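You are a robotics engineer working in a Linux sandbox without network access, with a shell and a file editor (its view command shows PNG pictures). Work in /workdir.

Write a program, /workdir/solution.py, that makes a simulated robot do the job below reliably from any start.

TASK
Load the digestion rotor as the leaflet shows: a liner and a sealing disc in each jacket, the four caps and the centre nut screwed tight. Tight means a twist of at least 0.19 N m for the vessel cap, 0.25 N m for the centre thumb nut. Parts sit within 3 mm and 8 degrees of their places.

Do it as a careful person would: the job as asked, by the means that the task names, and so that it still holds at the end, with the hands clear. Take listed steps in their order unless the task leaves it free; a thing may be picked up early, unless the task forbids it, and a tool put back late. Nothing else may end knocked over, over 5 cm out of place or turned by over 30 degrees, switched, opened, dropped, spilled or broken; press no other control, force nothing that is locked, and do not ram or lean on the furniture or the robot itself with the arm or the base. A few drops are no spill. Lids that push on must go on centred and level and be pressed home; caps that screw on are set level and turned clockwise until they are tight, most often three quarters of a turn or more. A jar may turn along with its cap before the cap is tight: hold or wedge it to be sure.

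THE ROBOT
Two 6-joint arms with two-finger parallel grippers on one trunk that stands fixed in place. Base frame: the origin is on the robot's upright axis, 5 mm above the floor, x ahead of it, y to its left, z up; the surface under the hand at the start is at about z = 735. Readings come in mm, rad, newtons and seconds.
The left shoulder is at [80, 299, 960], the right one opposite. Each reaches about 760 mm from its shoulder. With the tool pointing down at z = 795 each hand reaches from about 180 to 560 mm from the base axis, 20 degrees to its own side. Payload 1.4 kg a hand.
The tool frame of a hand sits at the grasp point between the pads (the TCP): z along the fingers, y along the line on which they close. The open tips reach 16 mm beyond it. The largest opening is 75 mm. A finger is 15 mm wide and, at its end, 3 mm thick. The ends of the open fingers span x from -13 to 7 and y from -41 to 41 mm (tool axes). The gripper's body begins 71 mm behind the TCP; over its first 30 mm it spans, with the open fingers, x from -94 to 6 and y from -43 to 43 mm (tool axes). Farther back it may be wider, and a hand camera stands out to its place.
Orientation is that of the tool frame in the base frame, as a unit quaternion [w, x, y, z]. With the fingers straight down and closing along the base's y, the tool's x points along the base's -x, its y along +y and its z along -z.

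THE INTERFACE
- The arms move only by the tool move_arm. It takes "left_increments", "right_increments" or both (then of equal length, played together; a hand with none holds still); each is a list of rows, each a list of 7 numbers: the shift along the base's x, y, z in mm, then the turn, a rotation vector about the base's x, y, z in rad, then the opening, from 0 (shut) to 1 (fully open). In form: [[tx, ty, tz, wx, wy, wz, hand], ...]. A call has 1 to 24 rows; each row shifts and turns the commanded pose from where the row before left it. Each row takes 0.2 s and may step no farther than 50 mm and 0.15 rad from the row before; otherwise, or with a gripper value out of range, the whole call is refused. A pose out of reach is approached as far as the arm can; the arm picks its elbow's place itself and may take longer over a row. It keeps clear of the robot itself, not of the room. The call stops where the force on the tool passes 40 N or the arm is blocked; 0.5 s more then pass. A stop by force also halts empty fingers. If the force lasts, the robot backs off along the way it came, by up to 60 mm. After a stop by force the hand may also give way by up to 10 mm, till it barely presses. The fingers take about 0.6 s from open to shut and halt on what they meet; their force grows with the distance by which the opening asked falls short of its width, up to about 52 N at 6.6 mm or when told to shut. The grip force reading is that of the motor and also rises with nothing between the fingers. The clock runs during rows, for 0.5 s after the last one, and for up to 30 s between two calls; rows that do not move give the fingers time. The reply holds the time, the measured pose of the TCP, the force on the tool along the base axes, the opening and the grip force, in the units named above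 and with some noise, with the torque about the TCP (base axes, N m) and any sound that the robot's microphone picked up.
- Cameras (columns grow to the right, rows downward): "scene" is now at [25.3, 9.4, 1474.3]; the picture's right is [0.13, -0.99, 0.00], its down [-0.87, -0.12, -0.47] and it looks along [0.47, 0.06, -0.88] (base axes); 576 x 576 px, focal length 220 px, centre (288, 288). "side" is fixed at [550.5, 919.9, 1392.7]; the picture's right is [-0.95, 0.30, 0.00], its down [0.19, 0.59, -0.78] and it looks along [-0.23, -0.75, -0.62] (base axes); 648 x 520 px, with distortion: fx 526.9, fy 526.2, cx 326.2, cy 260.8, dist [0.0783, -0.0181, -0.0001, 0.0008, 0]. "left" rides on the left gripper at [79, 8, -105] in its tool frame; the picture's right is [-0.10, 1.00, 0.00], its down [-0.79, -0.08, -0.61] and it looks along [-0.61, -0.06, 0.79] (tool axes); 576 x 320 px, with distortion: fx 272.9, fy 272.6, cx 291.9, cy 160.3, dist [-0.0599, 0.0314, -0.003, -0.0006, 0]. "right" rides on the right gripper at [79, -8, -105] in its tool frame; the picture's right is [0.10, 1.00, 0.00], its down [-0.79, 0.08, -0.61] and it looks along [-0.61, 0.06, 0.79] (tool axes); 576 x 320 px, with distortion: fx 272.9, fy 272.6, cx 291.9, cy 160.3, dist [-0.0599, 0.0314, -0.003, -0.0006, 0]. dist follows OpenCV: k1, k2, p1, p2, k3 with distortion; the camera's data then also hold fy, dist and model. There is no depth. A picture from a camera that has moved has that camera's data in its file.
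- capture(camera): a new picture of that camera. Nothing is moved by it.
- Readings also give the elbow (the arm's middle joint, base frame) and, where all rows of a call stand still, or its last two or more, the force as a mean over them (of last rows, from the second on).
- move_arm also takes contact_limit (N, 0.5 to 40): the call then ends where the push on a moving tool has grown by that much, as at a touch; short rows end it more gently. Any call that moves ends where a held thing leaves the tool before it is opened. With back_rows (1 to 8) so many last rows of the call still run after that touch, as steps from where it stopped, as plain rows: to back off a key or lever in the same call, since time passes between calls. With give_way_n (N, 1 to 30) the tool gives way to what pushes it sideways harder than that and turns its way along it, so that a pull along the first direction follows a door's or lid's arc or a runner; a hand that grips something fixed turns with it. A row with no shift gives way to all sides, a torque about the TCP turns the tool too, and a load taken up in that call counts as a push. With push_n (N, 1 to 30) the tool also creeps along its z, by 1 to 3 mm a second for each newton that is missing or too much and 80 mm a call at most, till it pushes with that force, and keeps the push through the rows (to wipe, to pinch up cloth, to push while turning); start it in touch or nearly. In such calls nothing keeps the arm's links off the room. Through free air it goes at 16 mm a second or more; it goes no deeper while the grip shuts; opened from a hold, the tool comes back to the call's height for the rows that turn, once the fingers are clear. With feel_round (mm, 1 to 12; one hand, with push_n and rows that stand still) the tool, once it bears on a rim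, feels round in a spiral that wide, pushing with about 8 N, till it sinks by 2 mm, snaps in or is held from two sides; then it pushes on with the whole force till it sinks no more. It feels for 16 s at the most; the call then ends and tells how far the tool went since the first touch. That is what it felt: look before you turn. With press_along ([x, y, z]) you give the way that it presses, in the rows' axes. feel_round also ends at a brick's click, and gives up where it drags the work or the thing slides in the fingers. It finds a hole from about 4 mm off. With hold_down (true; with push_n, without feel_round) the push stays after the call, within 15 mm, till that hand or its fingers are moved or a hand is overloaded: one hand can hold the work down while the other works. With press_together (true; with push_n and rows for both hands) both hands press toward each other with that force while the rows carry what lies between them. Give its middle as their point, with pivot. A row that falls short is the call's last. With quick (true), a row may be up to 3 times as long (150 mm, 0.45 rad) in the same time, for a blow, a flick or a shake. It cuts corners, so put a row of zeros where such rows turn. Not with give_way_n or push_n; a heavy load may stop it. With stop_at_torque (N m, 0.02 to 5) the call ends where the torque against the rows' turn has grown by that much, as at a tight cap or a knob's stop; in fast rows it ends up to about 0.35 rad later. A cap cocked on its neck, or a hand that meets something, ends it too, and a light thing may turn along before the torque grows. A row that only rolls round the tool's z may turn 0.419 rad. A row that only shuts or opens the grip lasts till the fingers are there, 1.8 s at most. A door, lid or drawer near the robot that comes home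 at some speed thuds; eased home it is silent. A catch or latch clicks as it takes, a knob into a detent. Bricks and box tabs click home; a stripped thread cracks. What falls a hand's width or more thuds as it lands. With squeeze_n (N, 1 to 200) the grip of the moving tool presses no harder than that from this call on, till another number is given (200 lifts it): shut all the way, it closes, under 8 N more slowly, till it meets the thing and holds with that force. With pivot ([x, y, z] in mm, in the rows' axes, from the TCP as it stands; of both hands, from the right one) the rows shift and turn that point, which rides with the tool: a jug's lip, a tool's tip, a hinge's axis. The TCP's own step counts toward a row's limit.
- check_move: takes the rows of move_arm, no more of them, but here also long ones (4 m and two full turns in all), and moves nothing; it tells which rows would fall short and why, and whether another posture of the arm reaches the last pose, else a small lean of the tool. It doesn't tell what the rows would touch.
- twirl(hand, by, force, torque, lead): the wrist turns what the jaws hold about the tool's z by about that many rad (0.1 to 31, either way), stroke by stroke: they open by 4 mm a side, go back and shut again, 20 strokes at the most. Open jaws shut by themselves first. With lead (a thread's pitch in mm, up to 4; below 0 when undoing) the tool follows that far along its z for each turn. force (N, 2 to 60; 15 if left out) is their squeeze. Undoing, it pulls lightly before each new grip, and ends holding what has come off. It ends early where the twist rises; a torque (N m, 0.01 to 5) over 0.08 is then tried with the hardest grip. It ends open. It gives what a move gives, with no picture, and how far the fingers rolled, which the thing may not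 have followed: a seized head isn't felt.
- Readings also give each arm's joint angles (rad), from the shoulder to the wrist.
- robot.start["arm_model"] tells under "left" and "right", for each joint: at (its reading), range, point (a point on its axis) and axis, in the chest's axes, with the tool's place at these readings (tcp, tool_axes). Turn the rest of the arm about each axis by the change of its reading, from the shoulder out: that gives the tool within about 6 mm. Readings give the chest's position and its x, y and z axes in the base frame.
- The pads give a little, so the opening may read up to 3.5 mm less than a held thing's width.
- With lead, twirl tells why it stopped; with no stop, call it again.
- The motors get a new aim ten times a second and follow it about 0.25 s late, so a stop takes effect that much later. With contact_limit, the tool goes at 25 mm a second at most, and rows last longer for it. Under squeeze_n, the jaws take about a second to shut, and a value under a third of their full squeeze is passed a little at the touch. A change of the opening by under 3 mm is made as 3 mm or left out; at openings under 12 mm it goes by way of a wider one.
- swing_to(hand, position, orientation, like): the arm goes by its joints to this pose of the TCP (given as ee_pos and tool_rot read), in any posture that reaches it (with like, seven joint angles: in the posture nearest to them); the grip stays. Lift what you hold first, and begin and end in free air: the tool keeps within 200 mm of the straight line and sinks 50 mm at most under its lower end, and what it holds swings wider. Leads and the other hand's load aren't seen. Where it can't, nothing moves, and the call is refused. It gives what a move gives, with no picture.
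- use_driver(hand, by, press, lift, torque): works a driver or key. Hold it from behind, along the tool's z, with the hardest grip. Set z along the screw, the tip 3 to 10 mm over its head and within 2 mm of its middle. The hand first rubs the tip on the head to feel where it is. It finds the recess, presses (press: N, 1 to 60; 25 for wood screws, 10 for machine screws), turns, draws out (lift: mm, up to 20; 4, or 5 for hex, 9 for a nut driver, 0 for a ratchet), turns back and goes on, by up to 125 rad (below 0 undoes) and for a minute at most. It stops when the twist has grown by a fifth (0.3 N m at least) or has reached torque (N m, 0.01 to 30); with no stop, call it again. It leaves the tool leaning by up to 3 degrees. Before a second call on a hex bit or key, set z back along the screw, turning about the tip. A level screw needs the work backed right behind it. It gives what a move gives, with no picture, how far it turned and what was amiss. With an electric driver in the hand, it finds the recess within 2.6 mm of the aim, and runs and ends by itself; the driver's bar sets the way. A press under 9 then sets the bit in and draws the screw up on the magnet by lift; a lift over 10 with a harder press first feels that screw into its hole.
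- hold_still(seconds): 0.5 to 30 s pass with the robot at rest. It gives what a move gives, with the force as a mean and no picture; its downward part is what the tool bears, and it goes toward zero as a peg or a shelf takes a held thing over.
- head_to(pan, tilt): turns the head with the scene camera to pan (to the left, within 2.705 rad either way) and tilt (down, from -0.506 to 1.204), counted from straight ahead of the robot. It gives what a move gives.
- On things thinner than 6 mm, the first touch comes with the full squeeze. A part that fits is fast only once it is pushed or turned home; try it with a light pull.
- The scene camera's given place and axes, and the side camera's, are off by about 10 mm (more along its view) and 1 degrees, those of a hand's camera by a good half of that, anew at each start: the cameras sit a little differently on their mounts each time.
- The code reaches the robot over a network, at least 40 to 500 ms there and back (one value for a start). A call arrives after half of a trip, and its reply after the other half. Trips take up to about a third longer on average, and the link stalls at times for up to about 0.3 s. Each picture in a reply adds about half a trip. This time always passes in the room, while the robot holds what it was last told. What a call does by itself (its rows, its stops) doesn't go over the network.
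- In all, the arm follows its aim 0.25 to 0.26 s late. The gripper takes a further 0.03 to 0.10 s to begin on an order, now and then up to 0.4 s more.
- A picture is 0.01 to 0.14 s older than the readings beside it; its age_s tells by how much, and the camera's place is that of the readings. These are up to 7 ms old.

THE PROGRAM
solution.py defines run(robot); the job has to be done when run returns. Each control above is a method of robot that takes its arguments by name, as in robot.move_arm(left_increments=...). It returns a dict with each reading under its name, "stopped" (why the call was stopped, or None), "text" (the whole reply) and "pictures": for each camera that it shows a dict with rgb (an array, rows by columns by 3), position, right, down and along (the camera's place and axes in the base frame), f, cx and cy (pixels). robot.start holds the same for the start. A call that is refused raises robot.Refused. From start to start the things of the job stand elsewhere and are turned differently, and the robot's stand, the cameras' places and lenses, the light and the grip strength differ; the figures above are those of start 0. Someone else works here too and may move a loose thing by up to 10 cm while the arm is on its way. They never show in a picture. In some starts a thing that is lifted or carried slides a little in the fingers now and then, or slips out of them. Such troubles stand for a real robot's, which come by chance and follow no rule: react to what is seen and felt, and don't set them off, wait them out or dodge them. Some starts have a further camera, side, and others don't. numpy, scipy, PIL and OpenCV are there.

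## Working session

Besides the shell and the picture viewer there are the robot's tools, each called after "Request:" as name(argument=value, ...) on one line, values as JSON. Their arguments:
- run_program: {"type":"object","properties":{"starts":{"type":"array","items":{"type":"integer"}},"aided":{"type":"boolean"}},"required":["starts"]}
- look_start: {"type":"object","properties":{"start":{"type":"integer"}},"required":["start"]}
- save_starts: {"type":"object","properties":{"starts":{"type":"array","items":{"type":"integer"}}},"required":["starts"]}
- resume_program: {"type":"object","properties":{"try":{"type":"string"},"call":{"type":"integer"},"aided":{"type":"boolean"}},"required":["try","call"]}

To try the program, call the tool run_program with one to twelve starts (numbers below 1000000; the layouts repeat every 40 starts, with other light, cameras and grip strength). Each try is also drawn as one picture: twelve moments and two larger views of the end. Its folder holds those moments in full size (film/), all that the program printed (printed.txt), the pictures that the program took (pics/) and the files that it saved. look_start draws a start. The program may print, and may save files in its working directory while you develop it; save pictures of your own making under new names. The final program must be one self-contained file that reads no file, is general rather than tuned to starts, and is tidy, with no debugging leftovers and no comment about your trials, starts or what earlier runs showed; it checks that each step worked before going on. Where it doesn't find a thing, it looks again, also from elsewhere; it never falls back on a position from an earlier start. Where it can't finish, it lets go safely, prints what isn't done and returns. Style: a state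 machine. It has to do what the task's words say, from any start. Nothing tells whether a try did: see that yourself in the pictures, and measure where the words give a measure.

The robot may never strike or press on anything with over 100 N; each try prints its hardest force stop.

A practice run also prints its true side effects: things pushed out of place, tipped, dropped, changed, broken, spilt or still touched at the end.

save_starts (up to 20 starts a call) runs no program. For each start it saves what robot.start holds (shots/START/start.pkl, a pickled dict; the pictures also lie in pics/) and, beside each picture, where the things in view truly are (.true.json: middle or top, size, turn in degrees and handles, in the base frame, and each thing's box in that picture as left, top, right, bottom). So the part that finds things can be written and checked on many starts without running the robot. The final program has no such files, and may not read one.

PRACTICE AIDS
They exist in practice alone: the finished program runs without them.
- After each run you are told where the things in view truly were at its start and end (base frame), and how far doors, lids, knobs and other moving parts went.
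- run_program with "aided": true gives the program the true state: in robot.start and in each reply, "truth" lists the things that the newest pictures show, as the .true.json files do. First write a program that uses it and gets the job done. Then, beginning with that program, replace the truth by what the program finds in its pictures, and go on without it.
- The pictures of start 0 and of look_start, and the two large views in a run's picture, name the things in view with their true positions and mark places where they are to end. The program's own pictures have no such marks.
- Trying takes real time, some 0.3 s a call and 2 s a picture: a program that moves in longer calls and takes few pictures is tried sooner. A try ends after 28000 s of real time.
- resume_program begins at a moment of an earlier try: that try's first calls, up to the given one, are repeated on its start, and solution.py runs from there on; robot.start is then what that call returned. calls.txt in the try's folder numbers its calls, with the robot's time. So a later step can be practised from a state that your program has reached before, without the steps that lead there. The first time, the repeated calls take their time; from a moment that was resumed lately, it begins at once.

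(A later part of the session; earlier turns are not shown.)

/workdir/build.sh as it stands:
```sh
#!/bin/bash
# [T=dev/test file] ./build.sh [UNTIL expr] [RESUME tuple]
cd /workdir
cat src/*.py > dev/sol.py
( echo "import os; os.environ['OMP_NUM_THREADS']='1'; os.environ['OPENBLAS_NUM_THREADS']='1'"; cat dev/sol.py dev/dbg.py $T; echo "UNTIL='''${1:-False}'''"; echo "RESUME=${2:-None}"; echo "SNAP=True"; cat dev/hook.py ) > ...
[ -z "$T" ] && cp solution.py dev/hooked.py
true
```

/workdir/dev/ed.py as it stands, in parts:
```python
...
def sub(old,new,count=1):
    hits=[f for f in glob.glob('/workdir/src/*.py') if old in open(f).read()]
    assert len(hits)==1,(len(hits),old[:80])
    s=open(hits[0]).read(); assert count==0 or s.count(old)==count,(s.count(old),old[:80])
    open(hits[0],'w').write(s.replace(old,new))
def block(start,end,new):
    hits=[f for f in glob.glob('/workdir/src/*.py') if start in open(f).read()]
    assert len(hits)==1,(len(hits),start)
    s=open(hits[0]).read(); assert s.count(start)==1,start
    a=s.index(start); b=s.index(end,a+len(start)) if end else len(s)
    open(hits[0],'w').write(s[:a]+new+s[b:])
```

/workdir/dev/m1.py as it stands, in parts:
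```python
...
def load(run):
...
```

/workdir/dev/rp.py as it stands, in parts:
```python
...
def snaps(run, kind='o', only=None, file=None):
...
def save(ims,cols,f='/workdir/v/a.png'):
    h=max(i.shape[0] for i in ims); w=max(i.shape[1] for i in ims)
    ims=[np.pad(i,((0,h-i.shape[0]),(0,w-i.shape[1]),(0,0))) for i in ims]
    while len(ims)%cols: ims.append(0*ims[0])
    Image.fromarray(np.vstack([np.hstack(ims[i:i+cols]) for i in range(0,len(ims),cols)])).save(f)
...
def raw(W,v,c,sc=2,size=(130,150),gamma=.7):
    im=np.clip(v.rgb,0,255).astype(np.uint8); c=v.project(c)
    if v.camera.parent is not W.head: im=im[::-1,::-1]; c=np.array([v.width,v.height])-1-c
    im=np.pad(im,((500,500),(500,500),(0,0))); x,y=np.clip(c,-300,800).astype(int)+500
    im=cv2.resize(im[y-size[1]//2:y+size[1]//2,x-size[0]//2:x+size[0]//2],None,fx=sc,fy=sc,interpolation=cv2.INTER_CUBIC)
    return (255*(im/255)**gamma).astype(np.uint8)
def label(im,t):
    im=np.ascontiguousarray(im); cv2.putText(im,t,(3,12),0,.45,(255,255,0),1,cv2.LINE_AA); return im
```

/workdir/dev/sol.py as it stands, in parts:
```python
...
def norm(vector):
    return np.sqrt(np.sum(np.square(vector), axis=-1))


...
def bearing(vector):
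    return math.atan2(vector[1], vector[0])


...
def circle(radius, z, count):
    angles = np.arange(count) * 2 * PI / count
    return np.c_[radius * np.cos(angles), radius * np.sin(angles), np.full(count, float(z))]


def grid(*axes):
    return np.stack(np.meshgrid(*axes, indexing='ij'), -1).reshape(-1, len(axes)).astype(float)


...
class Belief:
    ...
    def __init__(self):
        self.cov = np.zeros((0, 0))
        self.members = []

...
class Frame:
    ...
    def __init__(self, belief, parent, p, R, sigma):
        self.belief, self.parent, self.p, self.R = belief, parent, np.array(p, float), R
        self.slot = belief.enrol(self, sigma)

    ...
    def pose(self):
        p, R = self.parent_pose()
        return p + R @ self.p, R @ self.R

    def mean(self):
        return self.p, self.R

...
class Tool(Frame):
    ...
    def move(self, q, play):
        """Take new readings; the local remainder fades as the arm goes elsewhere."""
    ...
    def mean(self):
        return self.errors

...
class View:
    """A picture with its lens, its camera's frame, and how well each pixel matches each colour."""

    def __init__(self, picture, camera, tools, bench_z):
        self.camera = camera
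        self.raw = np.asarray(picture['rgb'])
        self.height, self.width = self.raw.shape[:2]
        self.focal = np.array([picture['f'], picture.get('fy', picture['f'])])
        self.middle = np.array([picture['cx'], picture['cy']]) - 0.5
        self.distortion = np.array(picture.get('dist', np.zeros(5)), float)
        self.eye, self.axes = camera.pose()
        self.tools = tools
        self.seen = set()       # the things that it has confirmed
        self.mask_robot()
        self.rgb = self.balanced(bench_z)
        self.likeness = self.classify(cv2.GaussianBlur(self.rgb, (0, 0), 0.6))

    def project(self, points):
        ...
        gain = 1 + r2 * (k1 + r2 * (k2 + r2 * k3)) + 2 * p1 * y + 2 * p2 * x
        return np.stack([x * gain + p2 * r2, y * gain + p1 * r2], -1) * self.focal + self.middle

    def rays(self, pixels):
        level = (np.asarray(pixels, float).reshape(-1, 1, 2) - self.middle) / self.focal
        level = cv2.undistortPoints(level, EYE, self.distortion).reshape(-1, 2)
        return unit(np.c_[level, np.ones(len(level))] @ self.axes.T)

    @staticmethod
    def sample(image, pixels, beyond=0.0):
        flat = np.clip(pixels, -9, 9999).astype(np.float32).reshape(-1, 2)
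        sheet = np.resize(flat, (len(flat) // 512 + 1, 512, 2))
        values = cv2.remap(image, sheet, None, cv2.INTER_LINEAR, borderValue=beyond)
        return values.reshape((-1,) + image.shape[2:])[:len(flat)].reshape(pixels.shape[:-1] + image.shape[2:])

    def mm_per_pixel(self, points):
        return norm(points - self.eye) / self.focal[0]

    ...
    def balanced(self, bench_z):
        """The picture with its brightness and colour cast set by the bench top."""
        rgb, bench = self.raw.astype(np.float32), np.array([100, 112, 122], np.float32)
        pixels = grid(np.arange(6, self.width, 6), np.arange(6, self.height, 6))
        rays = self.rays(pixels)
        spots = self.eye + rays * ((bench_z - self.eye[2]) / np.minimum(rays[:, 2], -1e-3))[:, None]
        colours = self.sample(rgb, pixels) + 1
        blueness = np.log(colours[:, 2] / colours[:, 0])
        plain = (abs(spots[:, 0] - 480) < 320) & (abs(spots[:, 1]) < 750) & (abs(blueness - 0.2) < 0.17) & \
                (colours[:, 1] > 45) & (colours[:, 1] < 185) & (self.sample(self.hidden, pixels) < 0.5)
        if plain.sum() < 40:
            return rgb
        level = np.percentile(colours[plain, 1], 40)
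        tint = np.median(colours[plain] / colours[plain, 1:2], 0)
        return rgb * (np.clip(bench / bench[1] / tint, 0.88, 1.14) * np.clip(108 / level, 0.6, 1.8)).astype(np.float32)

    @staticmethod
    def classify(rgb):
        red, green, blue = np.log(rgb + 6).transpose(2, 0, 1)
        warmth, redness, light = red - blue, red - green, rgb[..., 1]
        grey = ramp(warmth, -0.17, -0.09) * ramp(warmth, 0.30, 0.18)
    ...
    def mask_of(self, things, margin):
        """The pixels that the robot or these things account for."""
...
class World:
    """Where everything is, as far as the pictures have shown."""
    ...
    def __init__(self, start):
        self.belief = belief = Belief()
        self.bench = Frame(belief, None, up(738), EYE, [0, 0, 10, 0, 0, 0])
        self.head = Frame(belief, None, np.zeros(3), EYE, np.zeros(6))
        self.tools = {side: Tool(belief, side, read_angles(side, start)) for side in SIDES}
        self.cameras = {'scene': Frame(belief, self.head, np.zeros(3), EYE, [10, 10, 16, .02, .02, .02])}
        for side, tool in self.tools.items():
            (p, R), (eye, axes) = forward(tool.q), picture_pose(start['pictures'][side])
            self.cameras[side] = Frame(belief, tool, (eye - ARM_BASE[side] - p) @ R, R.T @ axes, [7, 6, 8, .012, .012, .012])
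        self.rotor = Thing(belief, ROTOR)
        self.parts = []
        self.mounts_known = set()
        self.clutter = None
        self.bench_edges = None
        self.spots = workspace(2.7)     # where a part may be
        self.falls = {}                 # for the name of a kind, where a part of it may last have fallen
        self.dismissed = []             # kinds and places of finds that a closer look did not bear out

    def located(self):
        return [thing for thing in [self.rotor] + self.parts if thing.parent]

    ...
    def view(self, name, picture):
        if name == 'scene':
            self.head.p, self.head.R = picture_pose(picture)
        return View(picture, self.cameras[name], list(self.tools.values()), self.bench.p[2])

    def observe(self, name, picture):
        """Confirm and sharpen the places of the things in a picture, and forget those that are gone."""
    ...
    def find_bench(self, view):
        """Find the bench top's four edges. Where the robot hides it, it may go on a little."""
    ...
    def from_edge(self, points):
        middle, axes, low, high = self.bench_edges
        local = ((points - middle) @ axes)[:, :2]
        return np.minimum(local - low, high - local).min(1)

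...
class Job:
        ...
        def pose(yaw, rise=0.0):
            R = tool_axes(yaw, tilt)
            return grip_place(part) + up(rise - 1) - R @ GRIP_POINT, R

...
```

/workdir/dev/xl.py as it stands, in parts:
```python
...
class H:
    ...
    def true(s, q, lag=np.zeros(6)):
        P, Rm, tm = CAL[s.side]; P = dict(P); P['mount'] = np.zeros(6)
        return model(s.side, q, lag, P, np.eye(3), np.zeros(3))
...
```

```bash
cd /workdir && cat dev/b2.py; echo ------; cat dev/h1.py; ls runs/*/pics/004_scene.png | wc -l; cat runs/049_start251/pics/004_scene.json; ls shots | tr '\n' ' '; cat dev/base.py
```

```text
from rp import *
import json
ims=[]
def one(W,v,tag):
    W.spots=workspace(2.7); W.find_bench(v)
    cells=grid(np.arange(1060,60,-6.),np.arange(960,-960,-6.),[W.bench.p[2]]).reshape(-1,320,3)
    im=v.sample(v.rgb,v.project(cells)).clip(0,255).astype(np.uint8); d=W.from_edge(cells.reshape(-1,3)).reshape(-1,320)>0
    im[d^ndimage.binary_erosion(d)]=(255,0,255); cv2.putText(im,tag,(2,12),0,.4,(255,255,0)); ims.append(im); m,a,lo,hi=W.bench_edges; print(tag,"%.0f"%np.degrees(bearing(a[:,0])),*lo,*(hi-lo),end=" | ")
if sys.argv[1]=='shots':
    for k in eval(sys.argv[2]):
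        d=pickle.load(open(f'../shots/{k}/start.pkl','rb')); W=World(d); one(W,W.observe('scene',d['pictures']['scene']),str(k))
else:
  for run in sorted(sum((glob.glob('/workdir/runs/'+a) for a in sys.argv[1:]),[])):
    for n,j,e in snaps(run.split('/')[-1],'o'):
        if e[0]=='scene': break
    W=j.world; one(W,W.observe(e[0],e[1]),run[-3:])
save(ims,4)
------
from rp import *
import time
for run in sorted(sum((glob.glob('/workdir/runs/'+a) for a in sys.argv[1:]),[])):
    for n,j,e in snaps(run.split('/')[-1],'o'):
        if e[0]=='scene': break
    W=j.world; W.spots=workspace(2.7); v=W.observe(e[0],e[1]); W.find_bench(v); t0=time.time(); W.find_missing(v)
    tr=[u for u in e[4] or [] if u['name'] in NAMES]
    bad=[(t.kind.name[:3],*t.centre()[:2].round(),round(t.support,2),t.certain) for t in W.parts if t.parent and t.kind in (JACKET,LINER,DISC,SHIELD) and not any(NAMES[u['name']]==t.kind.name and apart(u['centre'],t.centre())<25 for u in tr)]
    print(run[-8:],'%.1fs'%(time.time()-t0),'missing',[k.name for k in W.missing()],'uncertain',[t.kind.name[:3] for t in W.parts if t.parent and not t.certain],'false',bad)
114
{"position": [37.8, -3.7, 1486.9], "right": [-0.0438, -0.999, 0.0], "down": [-0.7923, 0.0347, -0.6092], "along": [0.6086, -0.0267, -0.793], "f": 233.8, "cx": 288.0, "cy": 288.0, "age_s": 0.029}0 1 10 1036 11 12 13 14 15 16 17 18 19 2 20 21 22 23 24 25 26 27 28 29 3 30 31 32 33 34 35 36 37 38 39 4 40 5 51 57 6 7 76 8 9 import math
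import time
import numpy as np
import cv2
from scipy.spatial.transform import Rotation as Rot

PI = math.pi
DOWN = np.diag([-1.0, 1.0, -1.0])


def rotm(v):
    return cv2.Rodrigues(np.asarray(v, float).reshape(3))[0]


def rotv(R):
    return Rot.from_matrix(R).as_rotvec()


def quat2m(q):
    return Rot.from_quat([q[1], q[2], q[3], q[0]]).as_matrix()


def rx(a):
    c, s = math.cos(a), math.sin(a)
    return np.array([[1, 0, 0], [0, c, -s], [0, s, c]])


def ry(a):
    c, s = math.cos(a), math.sin(a)
    return np.array([[c, 0, s], [0, 1, 0], [-s, 0, c]])


def rz(a):
    c, s = math.cos(a), math.sin(a)
    return np.array([[c, -s, 0], [s, c, 0], [0, 0, 1]])


def tool_R(yaw, tilt=0.0):
    return rz(yaw) @ ry(-tilt) @ DOWN


ARM_BASE = {'left': np.array([60.0, 300.0, 960.0]), 'right': np.array([60.0, -300.0, 960.0])}
UPPER, FORE, FORE_BEND, LINK = 264.0, math.hypot(245, 60), math.atan2(60, 245), 74.0
WRIST_TO_TCP = np.array([44.0, 0.0, 166.3])
Q_LO = np.array([-2.58, -1.535, 0.035, -1.535, -1.535, -2.059])
Q_HI = np.array([2.58, 2.059, 3.054, 1.535, 1.535, 2.059])


def fk(side, q):
    a, s, e, w, b, c = q
    f = s + e - FORE_BEND
    pitch = s + e + w - PI
    r = 20 + UPPER * math.sin(s) + FORE * math.sin(f) - LINK * math.sin(pitch)
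    h = UPPER * math.cos(s) + FORE * math.cos(f) - LINK * math.cos(pitch)
    R = rz(a) @ ry(pitch) @ rx(b) @ rz(c) @ DOWN
    return ARM_BASE[side] + [r * math.cos(a), r * math.sin(a), h] + R @ WRIST_TO_TCP, R


def ik(side, p, R):
    w = p - R @ WRIST_TO_TCP - ARM_BASE[side]
    a = math.atan2(w[1], w[0])
    M = rz(-a) @ R @ DOWN
    pitch, b, c = math.atan2(M[0, 2], M[2, 2]), -math.asin(np.clip(M[1, 2], -1, 1)), math.atan2(M[1, 0], M[1, 1])
    r = math.hypot(w[0], w[1]) - 20 + LINK * math.sin(pitch)
    h = w[2] + LINK * math.cos(pitch)
    cb = (r * r + h * h - UPPER ** 2 - FORE ** 2) / (2 * UPPER * FORE)
    if abs(cb) > 1:
        return None
    bend = math.acos(cb)
    s = math.atan2(r, h) - math.atan2(FORE * math.sin(bend), UPPER + FORE * cb)
    e = bend + FORE_BEND
    return np.array([a, s, e, pitch + PI - s - e, b, c])


def read_q(side, d):
    j = d[side + '_joint angles']; g = 1 if side == 'left' else -1
    return np.array([-g * j[0], j[1], j[3], j[4], g * (j[5] - PI / 2), g * j[6]])


def ok_q(q, m=0.03):
    return q is not None and (q > Q_LO + m).all() and (q < Q_HI - m).all() and q[2] > 0.5
```

Request:
save_starts(starts=[251,2000,2001,2002,2003,2004,2005,2006,2007,2008,2009,2010,2011,2012,2013,2014,2015,2016,2017,2018])

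```text
shots/251: start.pkl, pics/000_scene.true.json, pics/000_right.true.json, pics/000_left.true.json, pics/000_side.true.json
shots/2000: start.pkl, pics/000_scene.true.json, pics/000_right.true.json, pics/000_left.true.json, pics/000_side.true.json
shots/2001: start.pkl, pics/000_scene.true.json, pics/000_right.true.json, pics/000_left.true.json, pics/000_side.true.json
shots/2002: start.pkl, pics/000_scene.true.json, pics/000_right.true.json, pics/000_left.true.json, pics/000_side.true.json
shots/2003: start.pkl, pics/000_scene.true.json, pics/000_right.true.json, pics/000_left.true.json, pics/000_side.true.json
shots/2004: start.pkl, pics/000_scene.true.json, pics/000_right.true.json, pics/000_left.true.json, pics/000_side.true.json
shots/2005: start.pkl, pics/000_scene.true.json, pics/000_right.true.json, pics/000_left.true.json, pics/000_side.true.json
shots/2006: start.pkl, pics/000_scene.true.json, pics/000_right.true.json, pics/000_left.true.json, pics/000_side.true.json
shots/2007: start.pkl, pics/000_scene.true.json, pics/000_right.true.json, pics/000_left.true.json, pics/000_side.true.json
shots/2008: start.pkl, pics/000_scene.true.json, pics/000_right.true.json, pics/000_left.true.json, pics/000_side.true.json
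shots/2009: start.pkl, pics/000_scene.true.json, pics/000_right.true.json, pics/000_left.true.json, pics/000_side.true.json
shots/2010: start.pkl, pics/000_scene.true.json, pics/000_right.true.json, pics/000_left.true.json, pics/000_side.true.json
shots/2011: start.pkl, pics/000_scene.true.json, pics/000_right.true.json, pics/000_left.true.json, pics/000_side.true.json
shots/2012: start.pkl, pics/000_scene.true.json, pics/000_right.true.json, pics/000_left.true.json, pics/000_side.true.json
shots/2013: start.pkl, pics/000_scene.true.json, pics/000_right.true.json, pics/000_left.true.json, pics/000_side.true.json
shots/2014: start.pkl, pics/000_scene.true.json, pics/000_right.true.json, pics/000_left.true.json, pics/000_side.true.json
shots/2015: start.pkl, pics/000_scene.true.json, pics/000_right.true.json, pics/000_left.true.json, pics/000_side.true.json
shots/2016: start.pkl, pics/000_scene.true.json, pics/000_right.true.json, pics/000_left.true.json, pics/000_side.true.json
shots/2017: start.pkl, pics/000_scene.true.json, pics/000_right.true.json, pics/000_left.true.json, pics/000_side.true.json
shots/2018: start.pkl, pics/000_scene.true.json, pics/000_right.true.json, pics/000_left.true.json, pics/000_side.true.json
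```

```bash
cd /workdir/dev && cat > ov.py <<'E'
"""overview pictures of all runs and saved starts"""
from rp import *
import json
def pic(f):
    d=json.load(open(f[:-4]+'.json')); d['rgb']=np.array(Image.open(f).convert('RGB')); return d
D0=pickle.load(open('/workdir/shots/0/start.pkl','rb'))
def overviews(only=None):
    done=set()
    for f in sorted(glob.glob('/workdir/runs/*/pics/004_scene.png'))[::-1]:
        k=int(f.split('start')[1].split('/')[0])
        if k in done or only and k not in only: continue
        done.add(k); W=World(D0)
        for s,t in W.tools.items(): t.move(np.array([0.9 if s=='left' else -0.9,-0.1,1.6,1.3,0,0]),np.zeros(6))
        yield 'r%d'%k,W,pic(f),None
def shots(only=None):
    for k in sorted(int(x) for x in os.listdir('/workdir/shots')):
        if only and k not in only: continue
        d=pickle.load(open(f'/workdir/shots/{k}/start.pkl','rb'))
        tr=glob.glob(f'/workdir/shots/{k}/pics/*scene.true.json')
        yield 's%d'%k,World(d),d['pictures']['scene'],json.load(open(tr[0]))
E
cat > k1.py <<'E'
from ov import *
for tag,W,p,tr in overviews():
    v=W.observe('scene',p)
    if not W.rotor.parent: print(tag,'no rotor'); continue
    ring=np.vstack([circle(r,0,60) for r in (100,115,130,145)])+W.rotor.pose()[0]
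    c=np.median(v.sample(v.rgb,v.project(ring)),0); r=np.median(v.sample(v.raw.astype(np.float32),v.project(ring)),0)
    W.find_bench(v); m,a,lo,hi=W.bench_edges
    print(tag,'raw',r.round(),'bal',c.round(),'x%.0f'%m[0],"%.0f"%np.degrees(bearing(a[:,0])),*lo,*(hi-lo),end=' | ')
E
python k1.py
```

```text
r57 raw [106. 118. 132.] bal [101. 112. 122.] x410 8 -1006 -598 1428 1196 | r251 raw [107. 133. 159.] bal [ 78.  92. 108.] x576 1 -170 -654 340 1164 | r250 raw [123. 130. 137.] bal [ 98. 109. 117.] x421 -13 -278 -598 704 1192 | r249 raw [128. 144. 160.] bal [ 97. 109. 119.] x413 -4 -1006 -602 1428 1204 | r248 raw [149. 177. 204.] bal [ 99. 111. 121.] x532 -5 -274 -598 696 1204 | r237 raw [119. 130. 142.] bal [103. 114. 123.] x417 -6 -1006 -598 1428 1200 | r233 raw [105. 110. 120.] bal [ 97. 105. 115.] x530 -1 -278 -594 700 1204 | r224 raw [ 95. 102. 113.] bal [ 95. 106. 115.] x425 -4 -1006 -602 1428 1200 | r221 raw [ 86.  94. 107.] bal [ 96. 107. 116.] x388 1 -1006 -598 1428 1196 | r164 raw [112. 124. 142.] bal [100. 112. 123.] x434 -7 -282 -598 704 1196 | r247 raw [ 94. 111. 129.] bal [ 95. 106. 115.] x407 3 -1006 -602 1424 1204 | r246 raw [ 98. 103. 111.] bal [102. 113. 123.] x423 -7 -274 -598 692 1196 | r245 raw [117. 132. 148.] bal [106. 118. 127.] x446 8 -270 -602 696 1204 | r244 raw [102. 109. 118.] bal [102. 114. 124.] x439 -8 -286 -598 708 1200 | r235 raw [103. 111. 119.] bal [ 96. 107. 117.] x509 -11 -270 -598 696 1204 | r222 raw [113. 117. 120.] bal [ 98. 107. 115.] x461 -14 -274 -598 700 1196 | r257 raw [116. 127. 135.] bal [101. 112. 123.] x418 8 -1006 -594 1432 1196 | r243 raw [101. 111. 125.] bal [ 97. 107. 117.] x490 5 -266 -602 688 1200 | r242 raw [123. 134. 150.] bal [ 99. 111. 121.] x482 -7 -270 -598 692 1200 | r241 raw [ 98. 115. 133.] bal [102. 114.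 123.] x458 -4 -270 -598 696 1200 | r236 raw [112. 119. 122.] bal [ 98. 109. 119.] x497 12 -270 -598 692 1196 | r234 raw [ 95. 107. 124.] bal [ 96. 107. 117.] x504 -11 -278 -598 704 1200 | r177 raw [ 99. 105. 111.] bal [102. 113. 122.] x410 7 -1006 -594 1428 1196 | r137 raw [114. 125. 141.] bal [102. 113. 124.] x416 8 -1006 -598 1432 1196 | r232 raw [ 98. 107. 117.] bal [ 95. 108. 118.] x449 -11 -274 -594 696 1196 | r231 raw [105. 111. 119.] bal [ 98. 110. 120.] x471 14 -274 -598 692 1196 | r230 raw [101. 115. 127.] bal [100. 112. 122.] x449 0 -1006 -598 1428 1200 | r229 raw [123. 139. 159.] bal [100. 112. 120.] x409 8 -270 -598 688 1200 | r228 raw [119. 132. 147.] bal [ 98. 108. 116.] x508 -1 -274 -598 696 1204 | r227 raw [106. 116. 123.] bal [100. 112. 122.] x420 -1 -1006 -598 1428 1204 | r226 raw [111. 118. 126.] bal [100. 112. 120.] x480 -1 -282 -594 712 1200 | r225 raw [109. 123. 130.] bal [ 94. 105. 114.] x529 -9 -270 -602 696 1196 | r223 raw [127. 126. 130.] bal [100. 112. 121.] x533 6 -274 -598 692 1200 | r220 raw [ 94. 102. 112.] bal [101. 114. 124.] x487 -7 -274 -594 696 1196 | r219 raw [113. 125. 135.] bal [100. 112. 122.] x463 8 -266 -598 684 1204 | r218 raw [126. 139. 153.] bal [103. 115. 124.] x445 -2 -1006 -602 1424 1200 | r217 raw [103. 111. 120.] bal [102. 113. 123.] x421 7 -1006 -594 1436 1196 | r216 raw [103. 114. 122.] bal [ 97. 110. 118.] x444 -15 -278 -594 700 1192 | r215 raw [94. 94. 98.] bal [ 98. 109. 118.] x493 2 -270 -598 692 1200 | r214 raw [105. 113. 123.] bal [ 97. 108. 117.] x441 14 -274 -598 696 1196 | r213 raw [75. 80. 87.] bal [ 98. 109. 119.] x452 8 -270 -594 692 1192 | r212 raw [ 97. 105. 115.] bal [ 97. 109. 119.] x485 8 -270 -598 692 1200 | r45 raw [ 91. 106. 119.] bal [ 98. 109. 120.] x451 9 -274 -594 700 1200 | r37 raw [108. 121. 132.]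 bal [ 99. 110. 119.] x428 -7 -1006 -598 1432 1200 | r171 raw [104. 117. 131.] bal [ 96. 108. 119.] x586 -9 -274 -598 696 1200 | r170 raw [140. 147. 155.] bal [101. 112. 122.] x419 -14 -286 -598 708 1196 | r169 raw [114. 118. 124.] bal [100. 111. 121.] x415 -3 -1006 -598 1432 1200 | r167 raw [111. 122. 142.] bal [ 99. 109. 118.] x410 3 -1006 -598 1428 1196 | r166 raw [102. 112. 125.] bal [101. 113. 123.] x446 -7 -270 -598 696 1204 | r165 raw [115. 125. 141.] bal [102. 113. 123.] x447 9 -278 -594 704 1200 | r163 raw [111. 120. 129.] bal [ 98. 109. 118.] x485 7 -274 -602 700 1204 | r162 raw [100. 113. 126.] bal [ 97. 109. 119.] x479 -7 -274 -602 696 1200 | r161 raw [ 92. 101. 117.] bal [ 99. 111. 120.] x455 -5 -274 -598 696 1200 | r200 raw [ 84.  95. 108.] bal [ 96. 107. 117.] x437 -5 -1006 -598 1432 1200 | r159 raw [102. 114. 131.] bal [ 95. 107. 117.] x465 -10 -274 -598 696 1200 | r158 raw [116. 124. 132.] bal [ 98. 110. 120.] x514 11 -270 -598 684 1196 | r157 raw [103. 118. 133.] bal [ 98. 109. 119.] x427 -6 -1006 -598 1432 1196 | r52 raw [103. 117. 128.] bal [101. 111. 122.] x481 7 -266 -598 684 1196 | r51 raw [124. 130. 139.] bal [100. 112. 122.] x580 -10 -270 -598 692 1200 | r50 raw [103. 119. 137.] bal [ 98. 110. 119.] x413 -13 -282 -598 700 1192 | r48 raw [108. 115. 125.] bal [100. 112. 122.] x550 -2 -270 -598 688 1200 | r47 raw [111. 118. 123.] bal [101. 112. 120.] x423 3 -1006 -598 1428 1200 | r46 raw [ 96. 107. 116.] bal [ 99. 110. 120.] x437 -7 -274 -594 696 1196 | r44 raw [100. 111. 123.] bal [ 98. 110. 120.] x453 -7 -278 -598 696 1204 | r39 raw [102. 114. 123.] bal [ 99. 111. 120.] x459 -11 -270 -598 696 1204 | r38 raw [ 96. 109. 118.] bal [ 95. 107. 116.] x530 11 -274 -598 696 1196 | r146 raw [106. 116. 131.] bal [ 98. 108. 118.] x496 -1 -278 -598 704 1200 |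 r88 raw [101. 120. 140.] bal [ 98. 111. 121.] x543 -2 -274 -590 692 1200 | r8 raw [ 99. 108. 109.] bal [105. 117. 127.] x536 -3 -274 -606 696 1208 | 
```

Request:
save_starts(starts=[2019,2020,2021,2022,2023,2024,2025,2026,2027,2028,2029,2030,2031,2032,2033,2034,2035,2036,2037,2038])

```text
shots/2019: start.pkl, pics/000_scene.true.json, pics/000_right.true.json, pics/000_left.true.json, pics/000_side.true.json
shots/2020: start.pkl, pics/000_scene.true.json, pics/000_right.true.json, pics/000_left.true.json, pics/000_side.true.json
shots/2021: start.pkl, pics/000_scene.true.json, pics/000_right.true.json, pics/000_left.true.json, pics/000_side.true.json
shots/2022: start.pkl, pics/000_scene.true.json, pics/000_right.true.json, pics/000_left.true.json, pics/000_side.true.json
shots/2023: start.pkl, pics/000_scene.true.json, pics/000_right.true.json, pics/000_left.true.json, pics/000_side.true.json
shots/2024: start.pkl, pics/000_scene.true.json, pics/000_right.true.json, pics/000_left.true.json, pics/000_side.true.json
shots/2025: start.pkl, pics/000_scene.true.json, pics/000_right.true.json, pics/000_left.true.json, pics/000_side.true.json
shots/2026: start.pkl, pics/000_scene.true.json, pics/000_right.true.json, pics/000_left.true.json, pics/000_side.true.json
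shots/2027: start.pkl, pics/000_scene.true.json, pics/000_right.true.json, pics/000_left.true.json, pics/000_side.true.json
shots/2028: start.pkl, pics/000_scene.true.json, pics/000_right.true.json, pics/000_left.true.json, pics/000_side.true.json
shots/2029: start.pkl, pics/000_scene.true.json, pics/000_right.true.json, pics/000_left.true.json, pics/000_side.true.json
shots/2030: start.pkl, pics/000_scene.true.json, pics/000_right.true.json, pics/000_left.true.json, pics/000_side.true.json
shots/2031: start.pkl, pics/000_scene.true.json, pics/000_right.true.json, pics/000_left.true.json, pics/000_side.true.json
shots/2032: start.pkl, pics/000_scene.true.json, pics/000_right.true.json, pics/000_left.true.json, pics/000_side.true.json
shots/2033: start.pkl, pics/000_scene.true.json, pics/000_right.true.json, pics/000_left.true.json, pics/000_side.true.json
shots/2034: start.pkl, pics/000_scene.true.json, pics/000_right.true.json, pics/000_left.true.json, pics/000_side.true.json
shots/2035: start.pkl, pics/000_scene.true.json, pics/000_right.true.json, pics/000_left.true.json, pics/000_side.true.json
shots/2036: start.pkl, pics/000_scene.true.json, pics/000_right.true.json, pics/000_left.true.json, pics/000_side.true.json
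shots/2037: start.pkl, pics/000_scene.true.json, pics/000_right.true.json, pics/000_left.true.json, pics/000_side.true.json
shots/2038: start.pkl, pics/000_scene.true.json, pics/000_right.true.json, pics/000_left.true.json, pics/000_side.true.json
```

Request:
save_starts(starts=[2039,2040,2041,2042,2043,2044,2045,2046,2047,2048,2049,2050,2051,2052,2053,2054,2055,2056,2057,2058])

```text
shots/2039: start.pkl, pics/000_scene.true.json, pics/000_right.true.json, pics/000_left.true.json, pics/000_side.true.json
shots/2040: start.pkl, pics/000_scene.true.json, pics/000_right.true.json, pics/000_left.true.json, pics/000_side.true.json
shots/2041: start.pkl, pics/000_scene.true.json, pics/000_right.true.json, pics/000_left.true.json, pics/000_side.true.json
shots/2042: start.pkl, pics/000_scene.true.json, pics/000_right.true.json, pics/000_left.true.json, pics/000_side.true.json
shots/2043: start.pkl, pics/000_scene.true.json, pics/000_right.true.json, pics/000_left.true.json, pics/000_side.true.json
shots/2044: start.pkl, pics/000_scene.true.json, pics/000_right.true.json, pics/000_left.true.json, pics/000_side.true.json
shots/2045: start.pkl, pics/000_scene.true.json, pics/000_right.true.json, pics/000_left.true.json, pics/000_side.true.json
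shots/2046: start.pkl, pics/000_scene.true.json, pics/000_right.true.json, pics/000_left.true.json, pics/000_side.true.json
shots/2047: start.pkl, pics/000_scene.true.json, pics/000_right.true.json, pics/000_left.true.json, pics/000_side.true.json
shots/2048: start.pkl, pics/000_scene.true.json, pics/000_right.true.json, pics/000_left.true.json, pics/000_side.true.json
shots/2049: start.pkl, pics/000_scene.true.json, pics/000_right.true.json, pics/000_left.true.json, pics/000_side.true.json
shots/2050: start.pkl, pics/000_scene.true.json, pics/000_right.true.json, pics/000_left.true.json, pics/000_side.true.json
shots/2051: start.pkl, pics/000_scene.true.json, pics/000_right.true.json, pics/000_left.true.json, pics/000_side.true.json
shots/2052: start.pkl, pics/000_scene.true.json, pics/000_right.true.json, pics/000_left.true.json, pics/000_side.true.json
shots/2053: start.pkl, pics/000_scene.true.json, pics/000_right.true.json, pics/000_left.true.json, pics/000_side.true.json
shots/2054: start.pkl, pics/000_scene.true.json, pics/000_right.true.json, pics/000_left.true.json, pics/000_side.true.json
shots/2055: start.pkl, pics/000_scene.true.json, pics/000_right.true.json, pics/000_left.true.json, pics/000_side.true.json
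shots/2056: start.pkl, pics/000_scene.true.json, pics/000_right.true.json, pics/000_left.true.json, pics/000_side.true.json
shots/2057: start.pkl, pics/000_scene.true.json, pics/000_right.true.json, pics/000_left.true.json, pics/000_side.true.json
shots/2058: start.pkl, pics/000_scene.true.json, pics/000_right.true.json, pics/000_left.true.json, pics/000_side.true.json
```

Request:
save_starts(starts=[2059,2060,2061,2062,2063,2064,2065,2066,2067,2068,2069,2070,2071,2072,2073,2074,2075,2076,2077,2078])

```text
shots/2059: start.pkl, pics/000_scene.true.json, pics/000_right.true.json, pics/000_left.true.json, pics/000_side.true.json
shots/2060: start.pkl, pics/000_scene.true.json, pics/000_right.true.json, pics/000_left.true.json, pics/000_side.true.json
shots/2061: start.pkl, pics/000_scene.true.json, pics/000_right.true.json, pics/000_left.true.json, pics/000_side.true.json
shots/2062: start.pkl, pics/000_scene.true.json, pics/000_right.true.json, pics/000_left.true.json, pics/000_side.true.json
shots/2063: start.pkl, pics/000_scene.true.json, pics/000_right.true.json, pics/000_left.true.json, pics/000_side.true.json
shots/2064: start.pkl, pics/000_scene.true.json, pics/000_right.true.json, pics/000_left.true.json, pics/000_side.true.json
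shots/2065: start.pkl, pics/000_scene.true.json, pics/000_right.true.json, pics/000_left.true.json, pics/000_side.true.json
shots/2066: start.pkl, pics/000_scene.true.json, pics/000_right.true.json, pics/000_left.true.json, pics/000_side.true.json
shots/2067: start.pkl, pics/000_scene.true.json, pics/000_right.true.json, pics/000_left.true.json, pics/000_side.true.json
shots/2068: start.pkl, pics/000_scene.true.json, pics/000_right.true.json, pics/000_left.true.json, pics/000_side.true.json
shots/2069: start.pkl, pics/000_scene.true.json, pics/000_right.true.json, pics/000_left.true.json, pics/000_side.true.json
shots/2070: start.pkl, pics/000_scene.true.json, pics/000_right.true.json, pics/000_left.true.json, pics/000_side.true.json
shots/2071: start.pkl, pics/000_scene.true.json, pics/000_right.true.json, pics/000_left.true.json, pics/000_side.true.json
shots/2072: start.pkl, pics/000_scene.true.json, pics/000_right.true.json, pics/000_left.true.json, pics/000_side.true.json
shots/2073: start.pkl, pics/000_scene.true.json, pics/000_right.true.json, pics/000_left.true.json, pics/000_side.true.json
shots/2074: start.pkl, pics/000_scene.true.json, pics/000_right.true.json, pics/000_left.true.json, pics/000_side.true.json
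shots/2075: start.pkl, pics/000_scene.true.json, pics/000_right.true.json, pics/000_left.true.json, pics/000_side.true.json
shots/2076: start.pkl, pics/000_scene.true.json, pics/000_right.true.json, pics/000_left.true.json, pics/000_side.true.json
shots/2077: start.pkl, pics/000_scene.true.json, pics/000_right.true.json, pics/000_left.true.json, pics/000_side.true.json
shots/2078: start.pkl, pics/000_scene.true.json, pics/000_right.true.json, pics/000_left.true.json, pics/000_side.true.json
```

```bash
cd /workdir/dev && cat > k2.py <<'E'
from ov import *
out=[]
for run in sorted(glob.glob('/workdir/runs/'+sys.argv[1])):
    rows={}
    for n,j,e in snaps(run.split('/')[-1],'o'):
        W=j.world
        if not W.bench_edges: continue
        v=W.view(e[0],e[1])
        px=grid(np.arange(6,v.width,6),np.arange(6,v.height,6)); rays=v.rays(px)
        sp=v.eye+rays*((W.bench.p[2]-v.eye[2])/np.minimum(rays[:,2],-1e-3))[:,None]
        ok=(W.from_edge(sp)>20)&(v.sample(v.mask_of(W.located(),6),px)<.5)&(sp[:,0]<W.rotor.p[0]+150)&(sp[:,0]>200)
        if ok.sum()<60: continue
        raw=np.median(v.sample(v.raw.astype(np.float32),px[ok]),0); bal=np.median(v.sample(v.rgb,px[ok]),0)
        rows.setdefault(e[0],[]).append((n,raw[1],np.log(raw[2]/raw[0]),np.log(raw[1]**2/raw[0]/raw[2])/2,bal[1],np.log(bal[2]/bal[0])))
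    for k,r in rows.items():
        r=np.array(r); q=np.percentile(r,[2,50,98],axis=0)
        print(run[-8:],k[0],len(r),'G %d %d %d'%tuple(q[:,1]),'blue %.2f %.2f %.2f'%tuple(q[:,2]),'grn %.2f %.2f %.2f'%tuple(q[:,3]),'| G %d %d %d'%tuple(q[:,4]),'blue %.2f %.2f %.2f'%tuple(q[:,5]))
E
python k2.py '049*'
```

```text
start164 r 119 G 104 132 167 blue 0.17 0.21 0.23 grn -0.03 -0.02 -0.01 | G 102 109 124 blue 0.18 0.21 0.23
start164 l 81 G 96 125 147 blue 0.27 0.33 0.34 grn -0.01 -0.00 0.00 | G 96 108 114 blue 0.20 0.21 0.24
start164 s 32 G 113 118 125 blue 0.22 0.24 0.25 grn -0.03 -0.02 -0.02 | G 107 108 111 blue 0.19 0.20 0.21
start221 r 82 G 93 114 134 blue 0.30 0.32 0.35 grn -0.01 -0.00 0.01 | G 102 107 117 blue 0.19 0.21 0.25
start221 l 115 G 99 114 140 blue 0.24 0.26 0.28 grn -0.01 -0.01 0.00 | G 100 108 127 blue 0.19 0.21 0.23
start221 s 21 G 87 89 97 blue 0.23 0.24 0.26 grn -0.03 -0.02 -0.01 | G 101 104 107 blue 0.20 0.21 0.22
start224 r 122 G 114 138 158 blue 0.14 0.17 0.20 grn -0.04 -0.03 -0.02 | G 92 109 118 blue 0.19 0.21 0.24
start224 l 67 G 105 126 139 blue 0.16 0.19 0.20 grn -0.02 -0.01 -0.01 | G 107 109 117 blue 0.20 0.21 0.22
start224 s 26 G 102 104 105 blue 0.17 0.18 0.20 grn -0.02 -0.01 -0.01 | G 106 108 109 blue 0.20 0.21 0.22
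start233 r 98 G 91 121 139 blue 0.14 0.18 0.20 grn -0.01 0.00 0.01 | G 88 108 121 blue 0.17 0.21 0.23
start233 l 66 G 91 116 135 blue 0.22 0.23 0.29 grn -0.02 -0.01 0.00 | G 91 108 111 blue 0.20 0.21 0.29
start233 s 22 G 110 112 116 blue 0.17 0.18 0.19 grn -0.01 -0.00 -0.00 | G 106 107 108 blue 0.20 0.21 0.22
start237 r 138 G 124 144 165 blue 0.26 0.29 0.32 grn 0.00 0.01 0.02 | G 104 108 120 blue 0.19 0.21 0.23
start237 l 53 G 90 115 126 blue 0.23 0.26 0.28 grn -0.01 0.01 0.02 | G 96 107 117 blue 0.20 0.21 0.25
start237 s 22 G 122 124 125 blue 0.19 0.20 0.22 grn -0.00 0.00 0.01 | G 107 108 109 blue 0.20 0.21 0.21
start248 r 113 G 87 121 142 blue 0.13 0.17 0.20 grn -0.02 -0.01 -0.00 | G 94 108 118 blue 0.18 0.21 0.23
start248 l 62 G 91 118 132 blue 0.18 0.21 0.31 grn -0.04 -0.00 0.01 | G 83 107 109 blue 0.20 0.21 0.32
start248 s 33 G 171 174 178 blue 0.31 0.32 0.33 grn 0.01 0.02 0.02 | G 108 109 112 blue 0.20 0.21 0.21
start249 r 115 G 101 121 144 blue 0.12 0.14 0.18 grn -0.01 -0.00 0.01 | G 103 111 122 blue 0.19 0.20 0.22
start249 l 94 G 98 124 150 blue 0.15 0.18 0.21 grn -0.01 0.01 0.01 | G 100 108 129 blue 0.19 0.21 0.23
start249 s 27 G 138 141 147 blue 0.22 0.23 0.23 grn 0.00 0.01 0.01 | G 107 108 109 blue 0.20 0.20 0.21
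start250 r 62 G 101 119 144 blue 0.09 0.13 0.14 grn -0.03 -0.02 -0.01 | G 99 108 117 blue 0.19 0.20 0.22
start250 l 109 G 116 136 159 blue 0.18 0.20 0.23 grn 0.01 0.02 0.02 | G 100 108 121 blue 0.19 0.21 0.23
start250 s 25 G 127 129 130 blue 0.12 0.12 0.14 grn -0.01 -0.00 0.01 | G 107 108 109 blue 0.19 0.20 0.21
start251 r 105 G 109 128 145 blue 0.23 0.27 0.29 grn -0.01 -0.00 0.00 | G 105 108 118 blue 0.18 0.21 0.23
start251 l 108 G 92 118 141 blue 0.08 0.16 0.20 grn -0.02 -0.01 -0.00 | G 97 109 118 blue 0.16 0.20 0.23
start251 s 25 G 124 133 136 blue 0.39 0.41 0.43 grn 0.02 0.02 0.03 | G 87 91 96 blue 0.32 0.33 0.35
_start57 r 26 G 97 118 136 blue 0.28 0.32 0.33 grn 0.01 0.02 0.03 | G 103 106 127 blue 0.20 0.22 0.23
_start57 l 158 G 114 134 148 blue 0.27 0.29 0.31 grn 0.01 0.02 0.03 | G 101 106 120 blue 0.19 0.21 0.24
_start57 s 26 G 111 112 115 blue 0.23 0.24 0.25 grn -0.01 -0.00 0.00 | G 106 107 108 blue 0.20 0.21 0.22
```

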